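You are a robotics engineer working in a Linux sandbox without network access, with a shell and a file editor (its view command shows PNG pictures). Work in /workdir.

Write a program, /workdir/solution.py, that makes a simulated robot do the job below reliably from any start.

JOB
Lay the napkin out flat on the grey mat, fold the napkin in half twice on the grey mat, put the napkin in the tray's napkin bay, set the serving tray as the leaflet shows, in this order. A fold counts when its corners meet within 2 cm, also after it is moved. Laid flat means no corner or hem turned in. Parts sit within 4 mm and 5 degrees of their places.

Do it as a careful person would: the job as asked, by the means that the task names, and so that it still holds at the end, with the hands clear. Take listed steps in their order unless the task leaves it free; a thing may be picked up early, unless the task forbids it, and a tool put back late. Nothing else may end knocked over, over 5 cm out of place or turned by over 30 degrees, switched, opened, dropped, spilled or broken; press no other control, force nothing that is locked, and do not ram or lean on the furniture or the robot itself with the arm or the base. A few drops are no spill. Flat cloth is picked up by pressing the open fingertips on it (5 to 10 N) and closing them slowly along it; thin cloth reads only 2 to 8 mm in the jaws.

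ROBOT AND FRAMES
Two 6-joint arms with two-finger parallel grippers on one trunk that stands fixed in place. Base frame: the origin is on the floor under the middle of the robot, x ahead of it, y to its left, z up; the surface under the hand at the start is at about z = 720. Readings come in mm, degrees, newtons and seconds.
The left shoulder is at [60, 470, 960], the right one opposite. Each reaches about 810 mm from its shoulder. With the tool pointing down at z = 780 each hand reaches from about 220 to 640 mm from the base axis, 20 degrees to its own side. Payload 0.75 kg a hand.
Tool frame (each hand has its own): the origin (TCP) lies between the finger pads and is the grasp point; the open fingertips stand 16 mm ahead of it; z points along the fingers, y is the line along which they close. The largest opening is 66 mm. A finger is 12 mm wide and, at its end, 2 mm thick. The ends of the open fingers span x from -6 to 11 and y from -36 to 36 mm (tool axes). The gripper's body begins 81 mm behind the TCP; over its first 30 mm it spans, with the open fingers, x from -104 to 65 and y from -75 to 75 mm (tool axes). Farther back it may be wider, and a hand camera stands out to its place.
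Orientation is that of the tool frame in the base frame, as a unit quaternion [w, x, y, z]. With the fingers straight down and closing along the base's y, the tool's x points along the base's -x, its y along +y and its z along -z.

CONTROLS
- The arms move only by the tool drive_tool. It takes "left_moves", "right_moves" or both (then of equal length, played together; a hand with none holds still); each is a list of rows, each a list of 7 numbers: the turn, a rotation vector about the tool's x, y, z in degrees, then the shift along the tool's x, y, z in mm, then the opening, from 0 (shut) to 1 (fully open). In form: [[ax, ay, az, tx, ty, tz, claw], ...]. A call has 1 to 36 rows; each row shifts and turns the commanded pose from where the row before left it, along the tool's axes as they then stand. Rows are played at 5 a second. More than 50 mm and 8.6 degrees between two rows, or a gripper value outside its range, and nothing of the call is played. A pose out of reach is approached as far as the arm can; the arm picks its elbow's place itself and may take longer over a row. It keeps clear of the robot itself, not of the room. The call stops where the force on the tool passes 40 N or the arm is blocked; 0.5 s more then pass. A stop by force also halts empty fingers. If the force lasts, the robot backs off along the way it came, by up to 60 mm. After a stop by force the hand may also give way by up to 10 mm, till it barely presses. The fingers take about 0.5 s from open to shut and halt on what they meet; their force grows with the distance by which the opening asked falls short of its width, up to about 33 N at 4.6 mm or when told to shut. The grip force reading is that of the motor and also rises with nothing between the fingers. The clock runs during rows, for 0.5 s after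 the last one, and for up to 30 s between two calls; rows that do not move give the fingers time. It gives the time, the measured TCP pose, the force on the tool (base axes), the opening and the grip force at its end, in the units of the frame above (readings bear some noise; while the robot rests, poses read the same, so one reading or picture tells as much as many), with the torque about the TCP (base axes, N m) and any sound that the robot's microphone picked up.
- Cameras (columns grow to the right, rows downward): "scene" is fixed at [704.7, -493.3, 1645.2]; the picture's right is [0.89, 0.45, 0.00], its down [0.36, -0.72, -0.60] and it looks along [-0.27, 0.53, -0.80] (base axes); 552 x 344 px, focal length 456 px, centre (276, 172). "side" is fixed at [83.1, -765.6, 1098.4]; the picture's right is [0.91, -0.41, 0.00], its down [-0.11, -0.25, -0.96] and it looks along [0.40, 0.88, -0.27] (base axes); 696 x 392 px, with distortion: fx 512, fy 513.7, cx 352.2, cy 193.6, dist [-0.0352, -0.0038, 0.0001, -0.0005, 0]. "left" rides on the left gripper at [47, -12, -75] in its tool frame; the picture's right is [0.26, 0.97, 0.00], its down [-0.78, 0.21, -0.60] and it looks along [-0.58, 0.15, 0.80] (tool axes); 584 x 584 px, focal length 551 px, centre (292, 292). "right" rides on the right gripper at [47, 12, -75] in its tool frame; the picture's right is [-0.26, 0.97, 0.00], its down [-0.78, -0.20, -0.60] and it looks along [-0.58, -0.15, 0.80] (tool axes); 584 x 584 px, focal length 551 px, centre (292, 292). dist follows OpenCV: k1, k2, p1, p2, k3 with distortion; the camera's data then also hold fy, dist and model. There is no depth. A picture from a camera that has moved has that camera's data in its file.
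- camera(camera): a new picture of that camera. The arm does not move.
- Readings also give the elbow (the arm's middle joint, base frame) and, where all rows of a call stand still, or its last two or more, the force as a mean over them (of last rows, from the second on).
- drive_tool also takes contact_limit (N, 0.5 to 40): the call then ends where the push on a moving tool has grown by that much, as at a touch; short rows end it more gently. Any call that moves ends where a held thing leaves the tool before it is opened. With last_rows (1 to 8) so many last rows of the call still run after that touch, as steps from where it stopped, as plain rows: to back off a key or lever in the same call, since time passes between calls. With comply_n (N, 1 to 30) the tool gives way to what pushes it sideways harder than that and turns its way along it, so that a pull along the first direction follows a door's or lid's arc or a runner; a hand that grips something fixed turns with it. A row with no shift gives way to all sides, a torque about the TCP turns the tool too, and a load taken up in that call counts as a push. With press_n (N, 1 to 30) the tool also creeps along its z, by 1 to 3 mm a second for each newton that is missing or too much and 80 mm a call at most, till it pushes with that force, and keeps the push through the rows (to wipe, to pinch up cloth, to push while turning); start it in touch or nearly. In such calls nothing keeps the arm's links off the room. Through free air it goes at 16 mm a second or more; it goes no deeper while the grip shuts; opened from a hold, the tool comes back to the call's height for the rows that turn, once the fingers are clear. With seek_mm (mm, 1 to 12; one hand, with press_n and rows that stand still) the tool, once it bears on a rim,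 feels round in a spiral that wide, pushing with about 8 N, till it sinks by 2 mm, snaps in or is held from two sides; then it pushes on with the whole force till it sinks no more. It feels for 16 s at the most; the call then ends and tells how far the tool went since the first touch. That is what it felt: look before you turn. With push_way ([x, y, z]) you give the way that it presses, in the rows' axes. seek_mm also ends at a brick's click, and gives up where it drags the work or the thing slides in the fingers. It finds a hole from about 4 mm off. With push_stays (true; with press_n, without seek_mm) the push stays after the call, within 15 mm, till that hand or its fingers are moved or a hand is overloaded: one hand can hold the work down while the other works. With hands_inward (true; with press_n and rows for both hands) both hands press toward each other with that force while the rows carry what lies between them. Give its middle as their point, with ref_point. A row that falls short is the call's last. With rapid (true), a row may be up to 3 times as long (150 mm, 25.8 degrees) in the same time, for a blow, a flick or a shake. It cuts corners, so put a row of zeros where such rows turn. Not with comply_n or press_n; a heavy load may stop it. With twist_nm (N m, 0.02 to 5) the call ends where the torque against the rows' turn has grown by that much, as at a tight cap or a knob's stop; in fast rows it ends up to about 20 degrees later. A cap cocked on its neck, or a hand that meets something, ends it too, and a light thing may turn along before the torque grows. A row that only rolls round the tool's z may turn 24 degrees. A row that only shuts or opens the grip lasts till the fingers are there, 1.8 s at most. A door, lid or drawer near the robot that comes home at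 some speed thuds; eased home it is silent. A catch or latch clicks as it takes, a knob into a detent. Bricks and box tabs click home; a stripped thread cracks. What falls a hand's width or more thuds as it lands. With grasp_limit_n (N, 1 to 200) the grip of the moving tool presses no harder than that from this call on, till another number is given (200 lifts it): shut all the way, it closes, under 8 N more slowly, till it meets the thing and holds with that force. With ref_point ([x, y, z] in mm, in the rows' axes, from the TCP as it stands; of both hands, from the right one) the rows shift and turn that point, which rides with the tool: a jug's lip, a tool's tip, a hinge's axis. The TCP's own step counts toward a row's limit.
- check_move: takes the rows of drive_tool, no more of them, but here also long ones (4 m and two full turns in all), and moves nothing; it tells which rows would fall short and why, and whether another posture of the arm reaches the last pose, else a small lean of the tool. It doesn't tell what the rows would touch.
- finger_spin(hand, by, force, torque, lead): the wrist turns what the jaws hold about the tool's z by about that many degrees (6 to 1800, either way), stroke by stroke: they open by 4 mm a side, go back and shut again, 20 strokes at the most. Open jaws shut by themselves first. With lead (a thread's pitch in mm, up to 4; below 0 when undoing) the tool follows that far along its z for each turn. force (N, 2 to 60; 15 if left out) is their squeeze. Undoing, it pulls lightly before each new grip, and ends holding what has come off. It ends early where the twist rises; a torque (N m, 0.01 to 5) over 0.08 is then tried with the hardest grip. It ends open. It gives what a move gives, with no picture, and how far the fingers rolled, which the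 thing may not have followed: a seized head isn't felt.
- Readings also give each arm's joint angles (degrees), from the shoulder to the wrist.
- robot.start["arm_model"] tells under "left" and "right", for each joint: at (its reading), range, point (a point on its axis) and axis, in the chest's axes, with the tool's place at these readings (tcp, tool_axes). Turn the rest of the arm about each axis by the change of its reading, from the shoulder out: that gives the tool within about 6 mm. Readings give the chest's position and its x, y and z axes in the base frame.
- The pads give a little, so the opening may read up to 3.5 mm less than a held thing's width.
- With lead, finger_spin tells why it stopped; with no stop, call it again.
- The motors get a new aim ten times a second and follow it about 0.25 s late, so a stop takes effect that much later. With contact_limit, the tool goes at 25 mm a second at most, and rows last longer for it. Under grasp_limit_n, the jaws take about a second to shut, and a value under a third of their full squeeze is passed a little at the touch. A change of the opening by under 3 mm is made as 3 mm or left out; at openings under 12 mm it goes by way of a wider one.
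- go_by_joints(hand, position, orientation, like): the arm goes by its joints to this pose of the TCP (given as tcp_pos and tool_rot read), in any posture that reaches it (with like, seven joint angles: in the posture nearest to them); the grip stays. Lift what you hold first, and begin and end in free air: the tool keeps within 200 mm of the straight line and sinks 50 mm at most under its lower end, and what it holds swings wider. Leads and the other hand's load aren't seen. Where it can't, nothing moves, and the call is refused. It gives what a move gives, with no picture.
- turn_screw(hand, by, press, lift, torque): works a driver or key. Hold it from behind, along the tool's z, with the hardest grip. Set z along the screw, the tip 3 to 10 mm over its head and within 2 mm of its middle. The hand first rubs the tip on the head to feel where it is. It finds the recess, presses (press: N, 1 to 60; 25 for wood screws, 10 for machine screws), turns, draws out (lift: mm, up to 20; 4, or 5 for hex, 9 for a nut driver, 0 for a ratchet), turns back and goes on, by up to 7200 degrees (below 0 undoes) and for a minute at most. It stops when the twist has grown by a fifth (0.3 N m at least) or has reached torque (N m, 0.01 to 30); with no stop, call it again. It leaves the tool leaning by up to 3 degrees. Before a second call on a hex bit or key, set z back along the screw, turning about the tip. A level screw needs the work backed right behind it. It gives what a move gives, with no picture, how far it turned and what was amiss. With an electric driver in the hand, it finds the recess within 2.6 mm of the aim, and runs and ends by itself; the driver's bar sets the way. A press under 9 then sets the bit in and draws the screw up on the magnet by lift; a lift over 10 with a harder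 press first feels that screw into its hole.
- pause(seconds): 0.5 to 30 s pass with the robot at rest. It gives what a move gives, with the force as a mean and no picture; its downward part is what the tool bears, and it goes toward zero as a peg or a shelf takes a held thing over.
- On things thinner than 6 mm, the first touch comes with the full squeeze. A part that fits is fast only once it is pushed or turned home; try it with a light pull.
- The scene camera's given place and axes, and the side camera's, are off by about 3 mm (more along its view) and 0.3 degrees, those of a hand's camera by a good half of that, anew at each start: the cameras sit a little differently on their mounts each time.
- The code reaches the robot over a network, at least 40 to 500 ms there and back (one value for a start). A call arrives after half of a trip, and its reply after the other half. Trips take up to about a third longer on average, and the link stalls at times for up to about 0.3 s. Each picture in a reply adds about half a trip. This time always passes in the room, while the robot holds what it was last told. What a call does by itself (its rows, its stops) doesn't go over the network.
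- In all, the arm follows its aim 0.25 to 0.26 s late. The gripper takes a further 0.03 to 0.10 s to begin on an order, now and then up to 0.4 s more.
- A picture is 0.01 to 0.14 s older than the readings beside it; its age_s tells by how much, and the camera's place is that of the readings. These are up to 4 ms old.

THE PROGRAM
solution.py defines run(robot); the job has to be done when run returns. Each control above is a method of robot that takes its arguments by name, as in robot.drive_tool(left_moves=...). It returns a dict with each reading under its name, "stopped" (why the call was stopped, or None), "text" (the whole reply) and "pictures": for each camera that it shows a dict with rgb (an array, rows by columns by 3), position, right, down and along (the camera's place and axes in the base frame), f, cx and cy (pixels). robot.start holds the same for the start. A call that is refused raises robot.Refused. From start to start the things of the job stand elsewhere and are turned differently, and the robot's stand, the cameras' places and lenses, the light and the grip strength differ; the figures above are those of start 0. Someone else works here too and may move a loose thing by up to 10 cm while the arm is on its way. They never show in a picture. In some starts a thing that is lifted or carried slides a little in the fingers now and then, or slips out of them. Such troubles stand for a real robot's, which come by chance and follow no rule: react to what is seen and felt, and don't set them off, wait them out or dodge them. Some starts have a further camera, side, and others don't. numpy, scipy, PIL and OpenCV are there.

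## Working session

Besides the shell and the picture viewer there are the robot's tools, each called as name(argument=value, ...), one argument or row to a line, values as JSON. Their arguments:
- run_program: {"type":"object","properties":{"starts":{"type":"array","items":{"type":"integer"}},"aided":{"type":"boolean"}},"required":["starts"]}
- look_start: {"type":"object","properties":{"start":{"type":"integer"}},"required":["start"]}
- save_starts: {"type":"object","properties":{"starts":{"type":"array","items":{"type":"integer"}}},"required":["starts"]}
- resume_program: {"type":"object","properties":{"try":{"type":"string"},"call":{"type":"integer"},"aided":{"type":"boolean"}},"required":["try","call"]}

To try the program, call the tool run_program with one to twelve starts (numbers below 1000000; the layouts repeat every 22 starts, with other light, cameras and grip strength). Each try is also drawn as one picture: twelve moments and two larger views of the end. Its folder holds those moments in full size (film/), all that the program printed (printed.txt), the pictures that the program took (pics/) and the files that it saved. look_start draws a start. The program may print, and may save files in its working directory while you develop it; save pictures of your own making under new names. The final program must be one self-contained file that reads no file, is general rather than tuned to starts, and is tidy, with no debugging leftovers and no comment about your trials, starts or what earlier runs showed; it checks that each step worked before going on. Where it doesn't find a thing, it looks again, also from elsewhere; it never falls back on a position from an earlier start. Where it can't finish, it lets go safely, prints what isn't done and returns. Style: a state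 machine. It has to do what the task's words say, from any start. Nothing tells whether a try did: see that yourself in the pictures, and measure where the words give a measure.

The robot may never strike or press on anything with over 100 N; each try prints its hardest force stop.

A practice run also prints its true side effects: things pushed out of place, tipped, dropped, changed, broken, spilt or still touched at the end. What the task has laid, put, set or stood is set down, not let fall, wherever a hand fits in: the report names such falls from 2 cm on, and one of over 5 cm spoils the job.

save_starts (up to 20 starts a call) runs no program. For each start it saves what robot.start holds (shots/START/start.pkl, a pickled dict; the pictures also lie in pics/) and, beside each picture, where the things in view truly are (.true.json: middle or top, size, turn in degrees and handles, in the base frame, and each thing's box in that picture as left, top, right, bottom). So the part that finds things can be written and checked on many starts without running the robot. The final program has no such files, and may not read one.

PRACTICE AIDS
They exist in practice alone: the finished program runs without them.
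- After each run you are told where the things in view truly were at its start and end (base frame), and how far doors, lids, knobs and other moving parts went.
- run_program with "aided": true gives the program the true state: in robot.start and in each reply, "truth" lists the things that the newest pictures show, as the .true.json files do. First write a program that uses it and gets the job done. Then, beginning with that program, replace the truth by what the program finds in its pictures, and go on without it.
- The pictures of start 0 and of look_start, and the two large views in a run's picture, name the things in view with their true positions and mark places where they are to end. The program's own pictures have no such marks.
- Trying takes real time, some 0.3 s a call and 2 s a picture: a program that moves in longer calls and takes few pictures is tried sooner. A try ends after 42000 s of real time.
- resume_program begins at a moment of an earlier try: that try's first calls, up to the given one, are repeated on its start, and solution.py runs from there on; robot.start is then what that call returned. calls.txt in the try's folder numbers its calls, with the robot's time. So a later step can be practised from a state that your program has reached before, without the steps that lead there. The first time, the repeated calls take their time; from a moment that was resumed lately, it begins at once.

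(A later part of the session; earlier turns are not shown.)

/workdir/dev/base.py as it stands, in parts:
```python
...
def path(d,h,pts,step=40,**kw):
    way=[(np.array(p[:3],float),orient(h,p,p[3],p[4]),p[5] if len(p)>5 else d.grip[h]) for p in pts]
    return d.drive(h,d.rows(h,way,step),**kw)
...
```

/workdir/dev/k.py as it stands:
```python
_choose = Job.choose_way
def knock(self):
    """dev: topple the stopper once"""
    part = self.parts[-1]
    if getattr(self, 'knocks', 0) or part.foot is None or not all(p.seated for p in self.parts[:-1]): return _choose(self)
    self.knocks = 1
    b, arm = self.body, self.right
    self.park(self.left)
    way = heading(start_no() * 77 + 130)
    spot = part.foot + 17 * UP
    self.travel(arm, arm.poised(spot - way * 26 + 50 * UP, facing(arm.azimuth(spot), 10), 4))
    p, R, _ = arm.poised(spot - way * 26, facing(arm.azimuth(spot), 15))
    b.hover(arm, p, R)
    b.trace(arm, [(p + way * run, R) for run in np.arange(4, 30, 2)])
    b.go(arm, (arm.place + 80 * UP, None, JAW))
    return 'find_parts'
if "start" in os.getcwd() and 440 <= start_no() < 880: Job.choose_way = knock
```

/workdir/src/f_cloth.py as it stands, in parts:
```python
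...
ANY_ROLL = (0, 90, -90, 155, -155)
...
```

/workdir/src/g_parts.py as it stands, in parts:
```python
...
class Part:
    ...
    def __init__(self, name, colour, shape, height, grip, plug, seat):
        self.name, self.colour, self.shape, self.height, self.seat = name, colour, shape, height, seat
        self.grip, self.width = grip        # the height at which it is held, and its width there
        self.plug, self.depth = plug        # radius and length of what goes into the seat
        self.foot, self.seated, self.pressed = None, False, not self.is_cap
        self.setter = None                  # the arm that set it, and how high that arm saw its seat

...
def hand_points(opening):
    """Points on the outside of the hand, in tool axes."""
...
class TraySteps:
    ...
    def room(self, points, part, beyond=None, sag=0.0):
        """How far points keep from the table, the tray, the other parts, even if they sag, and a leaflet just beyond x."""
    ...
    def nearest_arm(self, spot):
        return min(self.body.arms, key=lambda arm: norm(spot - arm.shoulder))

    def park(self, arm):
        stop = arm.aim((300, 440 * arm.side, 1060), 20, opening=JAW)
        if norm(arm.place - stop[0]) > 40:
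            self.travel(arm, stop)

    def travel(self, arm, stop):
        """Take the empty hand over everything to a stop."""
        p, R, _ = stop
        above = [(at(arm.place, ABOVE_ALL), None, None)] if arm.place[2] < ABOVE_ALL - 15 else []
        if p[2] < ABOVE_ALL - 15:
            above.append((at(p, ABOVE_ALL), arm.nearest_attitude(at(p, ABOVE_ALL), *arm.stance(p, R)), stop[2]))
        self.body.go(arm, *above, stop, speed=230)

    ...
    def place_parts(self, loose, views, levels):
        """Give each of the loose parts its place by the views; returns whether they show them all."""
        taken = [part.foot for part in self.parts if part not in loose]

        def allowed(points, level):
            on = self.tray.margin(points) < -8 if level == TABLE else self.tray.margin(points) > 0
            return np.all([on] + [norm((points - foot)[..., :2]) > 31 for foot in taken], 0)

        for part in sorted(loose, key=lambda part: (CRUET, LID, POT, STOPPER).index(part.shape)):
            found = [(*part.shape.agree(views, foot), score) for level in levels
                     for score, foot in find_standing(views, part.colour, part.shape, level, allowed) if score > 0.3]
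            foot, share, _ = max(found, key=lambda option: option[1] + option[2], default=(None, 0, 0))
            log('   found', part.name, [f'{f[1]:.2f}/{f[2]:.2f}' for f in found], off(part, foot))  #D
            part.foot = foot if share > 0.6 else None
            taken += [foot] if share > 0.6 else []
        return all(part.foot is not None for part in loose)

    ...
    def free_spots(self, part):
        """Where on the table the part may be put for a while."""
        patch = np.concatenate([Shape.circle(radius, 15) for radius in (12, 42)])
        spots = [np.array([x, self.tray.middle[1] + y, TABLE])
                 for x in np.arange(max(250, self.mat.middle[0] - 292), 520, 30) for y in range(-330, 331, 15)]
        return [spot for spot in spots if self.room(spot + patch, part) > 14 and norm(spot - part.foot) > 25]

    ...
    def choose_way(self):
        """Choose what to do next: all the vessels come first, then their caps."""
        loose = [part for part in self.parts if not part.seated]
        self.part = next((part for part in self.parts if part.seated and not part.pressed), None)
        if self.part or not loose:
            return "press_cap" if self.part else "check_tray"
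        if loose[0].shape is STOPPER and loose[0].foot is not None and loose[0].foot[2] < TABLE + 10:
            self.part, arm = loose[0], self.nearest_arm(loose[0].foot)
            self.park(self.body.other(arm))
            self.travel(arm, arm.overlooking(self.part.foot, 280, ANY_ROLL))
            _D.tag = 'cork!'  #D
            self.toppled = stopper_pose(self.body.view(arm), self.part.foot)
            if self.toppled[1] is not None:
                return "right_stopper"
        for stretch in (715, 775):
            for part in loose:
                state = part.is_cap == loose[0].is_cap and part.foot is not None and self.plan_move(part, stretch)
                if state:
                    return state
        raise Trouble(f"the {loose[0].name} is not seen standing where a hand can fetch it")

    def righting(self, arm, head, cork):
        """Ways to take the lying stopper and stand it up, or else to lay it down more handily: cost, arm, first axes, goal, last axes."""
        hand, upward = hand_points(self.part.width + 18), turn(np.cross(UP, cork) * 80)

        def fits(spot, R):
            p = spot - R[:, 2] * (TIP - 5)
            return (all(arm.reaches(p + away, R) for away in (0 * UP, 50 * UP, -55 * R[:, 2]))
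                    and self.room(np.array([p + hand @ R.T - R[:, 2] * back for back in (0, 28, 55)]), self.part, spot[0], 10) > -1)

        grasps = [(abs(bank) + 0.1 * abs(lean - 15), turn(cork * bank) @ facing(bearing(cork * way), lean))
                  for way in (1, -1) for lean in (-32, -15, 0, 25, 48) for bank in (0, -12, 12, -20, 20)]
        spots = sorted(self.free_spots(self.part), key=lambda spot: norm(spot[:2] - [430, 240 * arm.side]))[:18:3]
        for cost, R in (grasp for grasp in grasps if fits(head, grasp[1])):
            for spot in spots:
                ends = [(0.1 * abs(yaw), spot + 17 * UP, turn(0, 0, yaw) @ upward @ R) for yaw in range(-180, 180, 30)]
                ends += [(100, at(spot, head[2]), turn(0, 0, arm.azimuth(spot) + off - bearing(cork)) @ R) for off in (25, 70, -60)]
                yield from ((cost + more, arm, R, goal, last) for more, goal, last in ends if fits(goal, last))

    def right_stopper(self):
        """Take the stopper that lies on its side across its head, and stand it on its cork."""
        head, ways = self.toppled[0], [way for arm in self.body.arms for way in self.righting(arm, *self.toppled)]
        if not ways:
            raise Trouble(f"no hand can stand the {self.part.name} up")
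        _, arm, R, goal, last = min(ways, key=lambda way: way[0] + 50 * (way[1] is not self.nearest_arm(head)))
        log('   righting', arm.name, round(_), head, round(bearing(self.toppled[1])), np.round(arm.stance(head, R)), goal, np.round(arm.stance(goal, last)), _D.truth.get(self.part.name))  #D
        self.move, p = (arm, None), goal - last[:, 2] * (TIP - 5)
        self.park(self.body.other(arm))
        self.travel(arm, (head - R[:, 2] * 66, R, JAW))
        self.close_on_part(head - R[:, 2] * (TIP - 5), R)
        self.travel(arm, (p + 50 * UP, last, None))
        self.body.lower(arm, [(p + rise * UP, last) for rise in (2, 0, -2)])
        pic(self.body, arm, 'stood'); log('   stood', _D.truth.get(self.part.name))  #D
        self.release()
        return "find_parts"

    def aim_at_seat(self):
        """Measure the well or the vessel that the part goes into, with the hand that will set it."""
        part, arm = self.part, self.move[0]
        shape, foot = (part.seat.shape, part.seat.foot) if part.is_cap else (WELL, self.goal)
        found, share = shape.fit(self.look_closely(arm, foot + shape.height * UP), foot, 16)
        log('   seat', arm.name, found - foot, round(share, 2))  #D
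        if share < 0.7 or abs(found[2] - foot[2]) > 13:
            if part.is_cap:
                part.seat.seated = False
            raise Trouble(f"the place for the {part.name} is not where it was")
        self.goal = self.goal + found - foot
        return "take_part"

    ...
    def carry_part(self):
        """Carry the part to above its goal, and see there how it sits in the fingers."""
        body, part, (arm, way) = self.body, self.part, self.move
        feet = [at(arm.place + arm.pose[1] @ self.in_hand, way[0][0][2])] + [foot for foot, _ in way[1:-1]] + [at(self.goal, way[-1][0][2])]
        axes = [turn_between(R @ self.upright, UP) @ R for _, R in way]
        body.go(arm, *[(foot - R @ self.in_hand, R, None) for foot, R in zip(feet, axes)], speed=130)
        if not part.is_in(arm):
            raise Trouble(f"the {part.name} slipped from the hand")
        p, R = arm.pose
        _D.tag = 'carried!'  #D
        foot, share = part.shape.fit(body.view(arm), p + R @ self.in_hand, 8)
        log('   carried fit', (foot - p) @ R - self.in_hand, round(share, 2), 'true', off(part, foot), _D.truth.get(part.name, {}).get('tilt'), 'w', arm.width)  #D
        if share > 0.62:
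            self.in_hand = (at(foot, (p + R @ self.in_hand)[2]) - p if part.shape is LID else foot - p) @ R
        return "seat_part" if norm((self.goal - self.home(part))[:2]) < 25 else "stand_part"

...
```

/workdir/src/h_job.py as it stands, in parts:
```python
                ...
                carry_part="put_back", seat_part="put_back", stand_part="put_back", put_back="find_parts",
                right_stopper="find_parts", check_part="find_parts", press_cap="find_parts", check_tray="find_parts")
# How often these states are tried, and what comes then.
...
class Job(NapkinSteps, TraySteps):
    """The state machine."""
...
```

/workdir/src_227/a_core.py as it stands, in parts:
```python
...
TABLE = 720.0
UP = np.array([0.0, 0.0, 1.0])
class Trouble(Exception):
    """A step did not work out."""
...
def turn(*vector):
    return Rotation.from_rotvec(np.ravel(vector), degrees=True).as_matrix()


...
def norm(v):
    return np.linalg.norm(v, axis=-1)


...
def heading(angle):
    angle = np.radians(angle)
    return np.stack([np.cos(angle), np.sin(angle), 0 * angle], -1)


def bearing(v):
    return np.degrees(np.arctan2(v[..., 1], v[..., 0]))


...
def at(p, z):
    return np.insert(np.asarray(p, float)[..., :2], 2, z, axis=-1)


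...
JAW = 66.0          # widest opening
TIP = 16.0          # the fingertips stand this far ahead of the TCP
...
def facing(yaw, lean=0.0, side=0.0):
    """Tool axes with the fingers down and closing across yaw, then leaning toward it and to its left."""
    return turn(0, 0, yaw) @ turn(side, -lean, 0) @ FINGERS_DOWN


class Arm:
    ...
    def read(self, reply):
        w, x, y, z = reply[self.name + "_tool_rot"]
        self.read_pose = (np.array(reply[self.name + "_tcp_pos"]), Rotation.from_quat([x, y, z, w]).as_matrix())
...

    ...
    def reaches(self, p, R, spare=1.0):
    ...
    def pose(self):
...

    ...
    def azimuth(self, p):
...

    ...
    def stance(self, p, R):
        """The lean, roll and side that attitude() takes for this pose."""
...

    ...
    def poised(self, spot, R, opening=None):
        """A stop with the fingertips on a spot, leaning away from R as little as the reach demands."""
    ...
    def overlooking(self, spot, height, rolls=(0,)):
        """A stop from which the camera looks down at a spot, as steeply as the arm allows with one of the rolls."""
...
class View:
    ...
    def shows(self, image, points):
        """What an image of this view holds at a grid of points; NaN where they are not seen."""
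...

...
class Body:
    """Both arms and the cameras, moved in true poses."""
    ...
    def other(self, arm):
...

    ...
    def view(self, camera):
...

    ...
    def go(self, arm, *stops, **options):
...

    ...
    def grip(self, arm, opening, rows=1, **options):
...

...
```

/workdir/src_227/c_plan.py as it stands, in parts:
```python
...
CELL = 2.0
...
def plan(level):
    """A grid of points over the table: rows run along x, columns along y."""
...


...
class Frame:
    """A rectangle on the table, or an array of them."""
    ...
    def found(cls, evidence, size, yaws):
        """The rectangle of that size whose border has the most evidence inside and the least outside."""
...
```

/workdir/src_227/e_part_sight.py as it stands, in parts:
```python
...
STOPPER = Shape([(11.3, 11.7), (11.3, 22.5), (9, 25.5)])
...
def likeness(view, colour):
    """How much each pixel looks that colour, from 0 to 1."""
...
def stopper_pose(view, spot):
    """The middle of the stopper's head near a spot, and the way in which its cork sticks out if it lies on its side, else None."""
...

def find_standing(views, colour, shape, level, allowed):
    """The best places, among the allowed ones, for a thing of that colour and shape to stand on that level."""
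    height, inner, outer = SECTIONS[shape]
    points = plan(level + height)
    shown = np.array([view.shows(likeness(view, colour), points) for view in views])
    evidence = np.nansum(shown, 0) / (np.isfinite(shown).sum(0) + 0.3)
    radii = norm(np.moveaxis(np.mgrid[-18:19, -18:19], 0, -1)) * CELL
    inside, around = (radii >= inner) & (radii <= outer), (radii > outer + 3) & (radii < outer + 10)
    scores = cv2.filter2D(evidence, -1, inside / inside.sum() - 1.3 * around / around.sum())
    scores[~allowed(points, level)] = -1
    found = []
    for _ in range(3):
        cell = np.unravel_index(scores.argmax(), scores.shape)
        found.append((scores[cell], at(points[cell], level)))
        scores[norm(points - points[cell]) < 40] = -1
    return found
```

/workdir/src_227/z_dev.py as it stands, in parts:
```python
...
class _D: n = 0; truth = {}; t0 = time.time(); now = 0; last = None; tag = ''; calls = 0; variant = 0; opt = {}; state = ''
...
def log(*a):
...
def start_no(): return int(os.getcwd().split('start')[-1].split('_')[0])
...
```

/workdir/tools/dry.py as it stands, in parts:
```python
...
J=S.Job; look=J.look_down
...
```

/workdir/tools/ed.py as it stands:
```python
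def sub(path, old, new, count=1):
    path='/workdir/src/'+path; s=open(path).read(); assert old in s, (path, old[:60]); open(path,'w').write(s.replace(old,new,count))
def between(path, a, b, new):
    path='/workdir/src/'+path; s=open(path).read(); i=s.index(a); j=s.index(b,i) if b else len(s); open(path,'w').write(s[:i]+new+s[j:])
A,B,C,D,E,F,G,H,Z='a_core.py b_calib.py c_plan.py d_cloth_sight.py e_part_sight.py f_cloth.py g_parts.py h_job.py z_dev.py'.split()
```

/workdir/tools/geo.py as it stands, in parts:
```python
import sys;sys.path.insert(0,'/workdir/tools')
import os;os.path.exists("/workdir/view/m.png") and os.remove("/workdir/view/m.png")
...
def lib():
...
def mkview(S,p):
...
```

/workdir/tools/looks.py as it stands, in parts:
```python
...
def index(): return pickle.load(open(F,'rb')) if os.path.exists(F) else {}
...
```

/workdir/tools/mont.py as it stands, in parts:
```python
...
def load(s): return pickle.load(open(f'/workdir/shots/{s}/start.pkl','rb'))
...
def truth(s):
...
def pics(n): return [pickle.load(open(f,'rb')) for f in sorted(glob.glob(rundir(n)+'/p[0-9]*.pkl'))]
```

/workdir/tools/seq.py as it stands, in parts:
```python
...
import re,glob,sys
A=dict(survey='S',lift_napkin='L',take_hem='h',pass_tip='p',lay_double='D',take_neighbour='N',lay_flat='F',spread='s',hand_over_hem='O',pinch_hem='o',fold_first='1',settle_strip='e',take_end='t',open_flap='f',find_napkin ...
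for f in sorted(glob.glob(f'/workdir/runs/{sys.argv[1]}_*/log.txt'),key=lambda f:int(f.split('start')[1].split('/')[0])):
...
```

View /workdir/view/m.png

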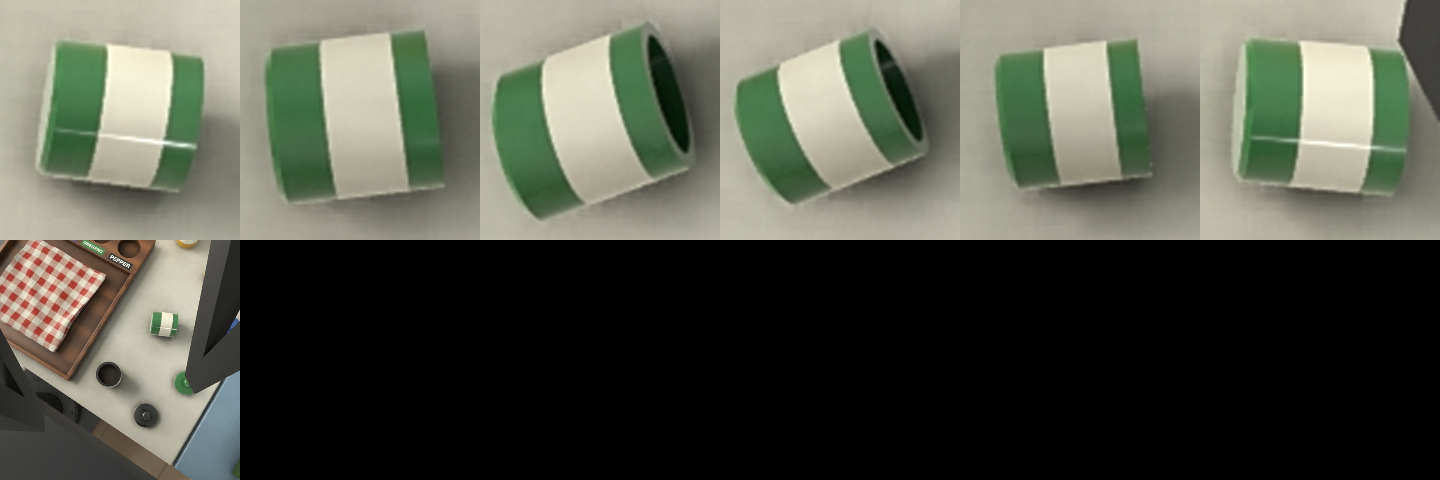

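```bash
cd /workdir; grep -n "#D" src/g_parts.py | sed -n 1,14p | cut -c1-230; grep -n "^def heading" -A4 src/a_core.py; grep -n "^def plan" -B3 -A6 src/c_plan.py
```

```text
88:                _D.tag = 'inspect!'  #D
99:                _D.tag = 'tray!'  #D
102:        log('   tray', self.tray.middle - before.middle, self.tray.yaw - before.yaw)  #D
119:            _D.tag = 'parts!'  #D
137:            log('   found', part.name, [f'{f[1]:.2f}/{f[2]:.2f}' for f in found], off(part, foot))  #D
192:                _D.move = ('   move', part.name, arm.name, 'lean', lean, 'rolls', rolls, 'cost', round(cost), 'rise', round(way[1][0][2] - TABLE), 'to', goal, 'strength', arm.strength(part.held_at(goal, way[-1][1]), way[-1][1]
230:            _D.tag = 'cork!'  #D
265:        log('   righting', arm.name, round(_), head, round(bearing(self.toppled[1])), np.round(arm.stance(head, R)), goal, np.round(arm.stance(goal, last)), _D.truth.get(self.part.name))  #D
272:        pic(self.body, arm, 'stood'); log('   stood', _D.truth.get(self.part.name))  #D
281:        log('   seat', arm.name, found - foot, round(share, 2))  #D
297:        _D.tag = 'held!'; body.view(arm); log('   grasp w', arm.width, arm.place - p)  #D
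305:        log(*getattr(_D, 'move', ''))  #D
308:        _D.tag = 'part!'  #D
310:        log('   part', foot - part.foot, round(share, 2), off(part, foot))  #D
47:def heading(angle):
48-    angle = np.radians(angle)
49-    return np.stack([np.cos(angle), np.sin(angle), 0 * angle], -1)
50-
51-
8-TRAY_TOP, BAY_FLOOR = TABLE + 20, TABLE + 6
9-
10-
11:def plan(level):
12-    """A grid of points over the table: rows run along x, columns along y."""
13-    cells = np.moveaxis(np.indices(PLAN_CELLS), 0, -1)
14-    return np.dstack([PLAN_CORNER + cells * CELL, np.full(PLAN_CELLS, level)])
15-
16-
17-def mosaic(views, images, points):
```

```bash
cd /workdir; python3 - <<'E'
import sys;sys.path.insert(0,'/workdir/tools')
from ed import *
sub(E,'''def find_standing(views''','''def colour_plan(views, colour, points):
    """How much the views show that colour at the points."""
    shown = np.array([view.shows(likeness(view, colour), points) for view in views])
    return np.nansum(shown, 0) / (np.isfinite(shown).sum(0) + 0.3)


def find_lying(views, colour, shape, level, allowed):
    """How well a vessel shows on its side on that level, the middle of its label there, and the way to its foot."""
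    points, ((_, top), (_, bottom)), found = plan(level + 1.8 * shape.radius), shape.bands, []
    evidence, free = colour_plan(views, colour, points), allowed(points, level)
    steps = at(np.moveaxis(np.mgrid[-38:39, -38:39], 0, -1) * CELL, 0)
    for way in heading(np.arange(0, 360, 6)):
        heights, aside = (top + bottom) / 2 - steps @ way, np.abs(steps @ np.cross(way, UP))
        outside = np.max([aside - np.interp(heights, *shape.profile.T[::-1]), -heights, heights - shape.height], 0)
        coloured = (outside < 0) & ((heights > top) | (heights < bottom))
        plain = (outside < 9) & ~coloured
        scores = np.where(free, cv2.filter2D(evidence, -1, coloured / coloured.sum() - 1.3 * plain / plain.sum()), -1)
        found.append((scores.max(), at(points.reshape(-1, 3)[scores.argmax()], level + shape.radius), way))
    return max(found, key=lambda option: option[0])


def find_standing(views''')
sub(E,'''    shown = np.array([view.shows(likeness(view, colour), points) for view in views])
    evidence = np.nansum(shown, 0) / (np.isfinite(shown).sum(0) + 0.3)
''','''    evidence = colour_plan(views, colour, points)
''')
E
cd tools; cat > ly2.py <<'E'
from geo import *
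import time
S=lib()
for a,c0 in (('227:358',904),('227:352',0),('227:369',0),('227:372',0),('227:461',0)):
    P=[p for p in pics(a) if p['tag'].startswith('parts') and p['calls']>c0][:5]
    V=[mkview(S,p) for p in P]; out=[]
    for col,sh in (('green',S.POT),('blue',S.POT),('black',S.POT),('yellow',S.CRUET)):
        t=time.time();sc,m,w=S.find_lying(V,col,sh,720,lambda p,l:p[...,0]>200); out.append(f"{col} {sc:.2f} {m[:2]} {S.bearing(w):.0f}")
    print(a,*out,round(time.time()-t,1))
    if c0: print([ (round(r[0],2),r[1][:2].tolist(),round(S.bearing(r[2]))) for r in (S.find_lying([v],'green',S.POT,720,lambda p,l:p[...,0]>200) for v in V)])
E
python3 ly2.py
```

```text
227:358 green 0.70 [ 420. -258.] 114 blue 0.40 [ 454. -538.] 90 black 0.32 [ 286. -236.] 90 yellow 0.43 [ 596. -210.] -144 1.0
[(np.float64(0.61), [420.0, -258.0], 114), (np.float64(0.61), [424.0, -256.0], 114), (np.float64(0.54), [420.0, -256.0], -66), (np.float64(0.53), [420.0, -258.0], 120), (np.float64(0.62), [420.0, -258.0], 114)]
227:352 green 0.37 [ 318. -382.] 180 blue 0.31 [ 408. -232.] 0 black 0.36 [216. -30.] 78 yellow 0.45 [ 522. -148.] -144 1.1
227:369 green 0.37 [ 326. -476.] 180 blue 0.33 [ 390. -484.] 36 black 0.31 [ 222. -304.] 0 yellow 0.43 [ 488. -200.] -150 1.1
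227:372 green 0.39 [ 252. -524.] 0 blue 0.36 [ 528. -284.] 0 black 0.34 [652.  84.] 180 yellow 0.38 [ 408. -254.] -156 1.1
227:461 green 0.34 [ 294. -472.] 0 blue 0.41 [ 520. -146.] 42 black 0.33 [ 282. -148.] 0 yellow 0.44 [ 606. -172.] -150 1.1
```

```bash
cd /workdir; python3 - <<'E'
import sys;sys.path.insert(0,'/workdir/tools')
from ed import *
sub(G,'''        self.foot, self.seated, self.pressed = None, False, not self.is_cap
''','''        self.foot, self.lies, self.seated, self.pressed = None, False, False, not self.is_cap
''')
sub(G,'''            part.foot = foot if share > 0.6 else None
            taken += [foot] if share > 0.6 else []
''','''            part.foot, part.lies = foot if share > 0.6 else None, False
            if part.foot is None and not part.is_cap:
                score, middle, _ = max((find_lying(views, part.colour, part.shape, level, allowed) for level in levels), key=lambda option: option[0])
                log('   lying', round(score, 2), middle)  #D
                if score > 0.5:
                    part.foot, part.lies = middle - part.shape.radius * UP, True
            taken += [] if part.foot is None else [part.foot]
''')
between(G,'''        if loose[0].shape is STOPPER and loose[0].foot''','''        for stretch in (715, 775):''','''        part = self.part = next((part for part in loose if part.lies), loose[0])
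        if part.lies or part.shape is STOPPER and part.foot is not None and part.foot[2] < TABLE + 10:
            self.toppled = self.see_toppled(part)
            if self.toppled[1] is not None:
                return "right_part"
''')
between(G,'''    def righting(self, arm, head, cork):''','''        if not ways:
            raise Trouble(f"no hand can stand''','''    def see_toppled(self, part):
        """Look from close above at a part that may lie on its side: where it is to be held, and the way to its foot or None."""
        arm = self.nearest_arm(part.foot)
        self.park(self.body.other(arm))
        self.travel(arm, arm.overlooking(part.foot, 280, ANY_ROLL))
        _D.tag = 'cork!'  #D
        view = self.body.view(arm)
        if part.is_cap:
            return stopper_pose(view, part.foot)
        score, middle, way = find_lying([view], part.colour, part.shape, part.foot[2], lambda points, _: norm((points - part.foot)[..., :2]) < 40)
        log('   toppled', round(score, 2), middle, round(bearing(way)), _D.truth.get(part.name))  #D
        if score < 0.45:
            raise Trouble(f"the {part.name} is not where it was")
        return middle, way

    def righting(self, arm, middle, down):
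        """Ways to take the lying part and stand it up, or else to lay it down more handily: cost, arm, first axes, goal, last axes."""
        hand, upward = hand_points(self.part.width + 18), turn(np.cross(UP, down) * 80)

        def fits(spot, R):
            p = spot - R[:, 2] * (TIP - 5)
            return (all(arm.reaches(p + away, R) for away in (0 * UP, 50 * UP, -55 * R[:, 2]))
                    and self.room(np.array([p + hand @ R.T - R[:, 2] * back for back in (0, 28, 55)]), self.part, spot[0], 10) > -1)

        grasps = [(abs(bank) + 0.1 * abs(lean - 15), turn(down * bank) @ facing(bearing(down * way), lean))
                  for way in (1, -1) for lean in (-32, -15, 0, 25, 48) for bank in (0, -12, 12, -20, 20)]
        spots = sorted(self.free_spots(self.part), key=lambda spot: norm(spot[:2] - [430, 240 * arm.side]))[:18:3]
        standing, lying = (17 if self.part.is_cap else 30) * UP, self.part.shape.radius * UP
        for cost, R in (grasp for grasp in grasps if fits(middle, grasp[1])):
            for spot in spots:
                ends = [(0.1 * abs(yaw), spot + standing, turn(0, 0, yaw) @ upward @ R) for yaw in range(-180, 180, 30)]
                ends += [(100, spot + lying, turn(0, 0, arm.azimuth(spot) + off - bearing(down)) @ R) for off in (25, 70, -60)]
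                yield from ((cost + more, arm, R, goal, last) for more, goal, last in ends if fits(goal, last))

    def right_part(self):
        """Take a part that lies on its side across its width, and stand it on its foot."""
        middle, ways = self.toppled[0], [way for arm in self.body.arms for way in self.righting(arm, *self.toppled)]
''')
s=open('/workdir/src/g_parts.py').read()
i=s.index('        if not ways:\n            raise Trouble(f"no hand can stand'); j=s.index('    def aim_at_seat')
s=s[:i]+s[i:j].replace('head','middle')+s[j:]
s=s.replace('for foot, R in zip(feet, axes)], speed=130)','for foot, R in zip(feet, axes)], speed=90)')
open('/workdir/src/g_parts.py','w').write(s)
sub(H,'right_stopper=','right_part=')
open('/workdir/dev/k.py','w').write('''_carry = Job.carry_part
def topple(self):
    """dev: let a vessel and the stopper topple once"""
    part, (arm, way) = self.part, self.move
    done = self.__dict__.setdefault('knocked', [])
    if part.name in done or part not in (self.parts[(2, 3, 0)[start_no() % 3]], self.parts[-1]): return _carry(self)
    done.append(part.name)
    b = self.body; p, R = arm.pose
    lean, roll, _ = arm.stance(p, R)
    spot = at(part.foot, TABLE + part.grip + 12)
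    b.go(arm, (p + 30 * UP, R, None), arm.poised(spot + 10 * UP, facing(arm.azimuth(p) + roll, lean + 42 if lean < 22 else lean - 45)), speed=80)
    b.grip(arm, JAW, 4)
    b.go(arm, (arm.place - arm.pose[1][:, 2] * 70, None, None))
    return 'find_parts'
if "start" in os.getcwd() and 440 <= start_no() < 880: Job.carry_part = topple
''')
E
sed -i "s/take_neighbour='N',/take_neighbour='N',take_side='n',swap_diagonal='x',right_part='R',/" tools/seq.py
echo '{"all":{"real":1900,"check_square":24},"queue":[]}' > plan.json; sh mk.sh main x k; cd tools; python3 dry.py "[3]" '{"until":"find_parts","check_strip":99,"check_square":99,"check_bay":99}' 2>&1 | tail -5 | cut -c1-300; cat ../plan.json
cat > ly3.py <<'E'
from geo import *
import pickle,time
S=lib()
st=load(0)
class R: 
    start=st; Refused=RuntimeError
b=S.Body(R); J=S.Job(b)
J.tray=S.Frame((400,-10),0,(330,270)); J.mat=S.Frame((520,420),0,(540,560))
for p,xy in zip(J.parts,[(420,-258),(330,-230),(520,-200),(560,-280),(300,-300),(400,-340),(480,-330),(350,-180)]): p.foot=np.array([*xy,720.])
J.part=J.parts[0]
for a in range(0,360,45):
    t=time.time();W=[w for arm in b.arms for w in J.righting(arm,np.array([420,-258,742.]),S.heading(a))]
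    print(a,len(W),round(min([w[0] for w in W],default=-1)),round(time.time()-t,1),end=' | ')
E
python3 ly3.py 2>&1 | tail -4
```

```text
    pinch_hem body low left 742 [577.8 474.  689.6]
    fold_first body low left 719 [575.9 473.5 667.4]
    take_end body low left 741 [445.7 183.8 736.1]
    stow body low left 739 [487.5 365.  743.6]
    time 657
{"all":{"real":1900,"check_square":24},"queue":[]}
0 236 3 0.5 | 45 324 3 0.6 | 90 398 3 0.7 | 135 283 5 0.6 | 180 166 101 0.5 | 225 226 5 0.5 | 270 383 3 0.7 | 315 322 3 0.6 | 
```

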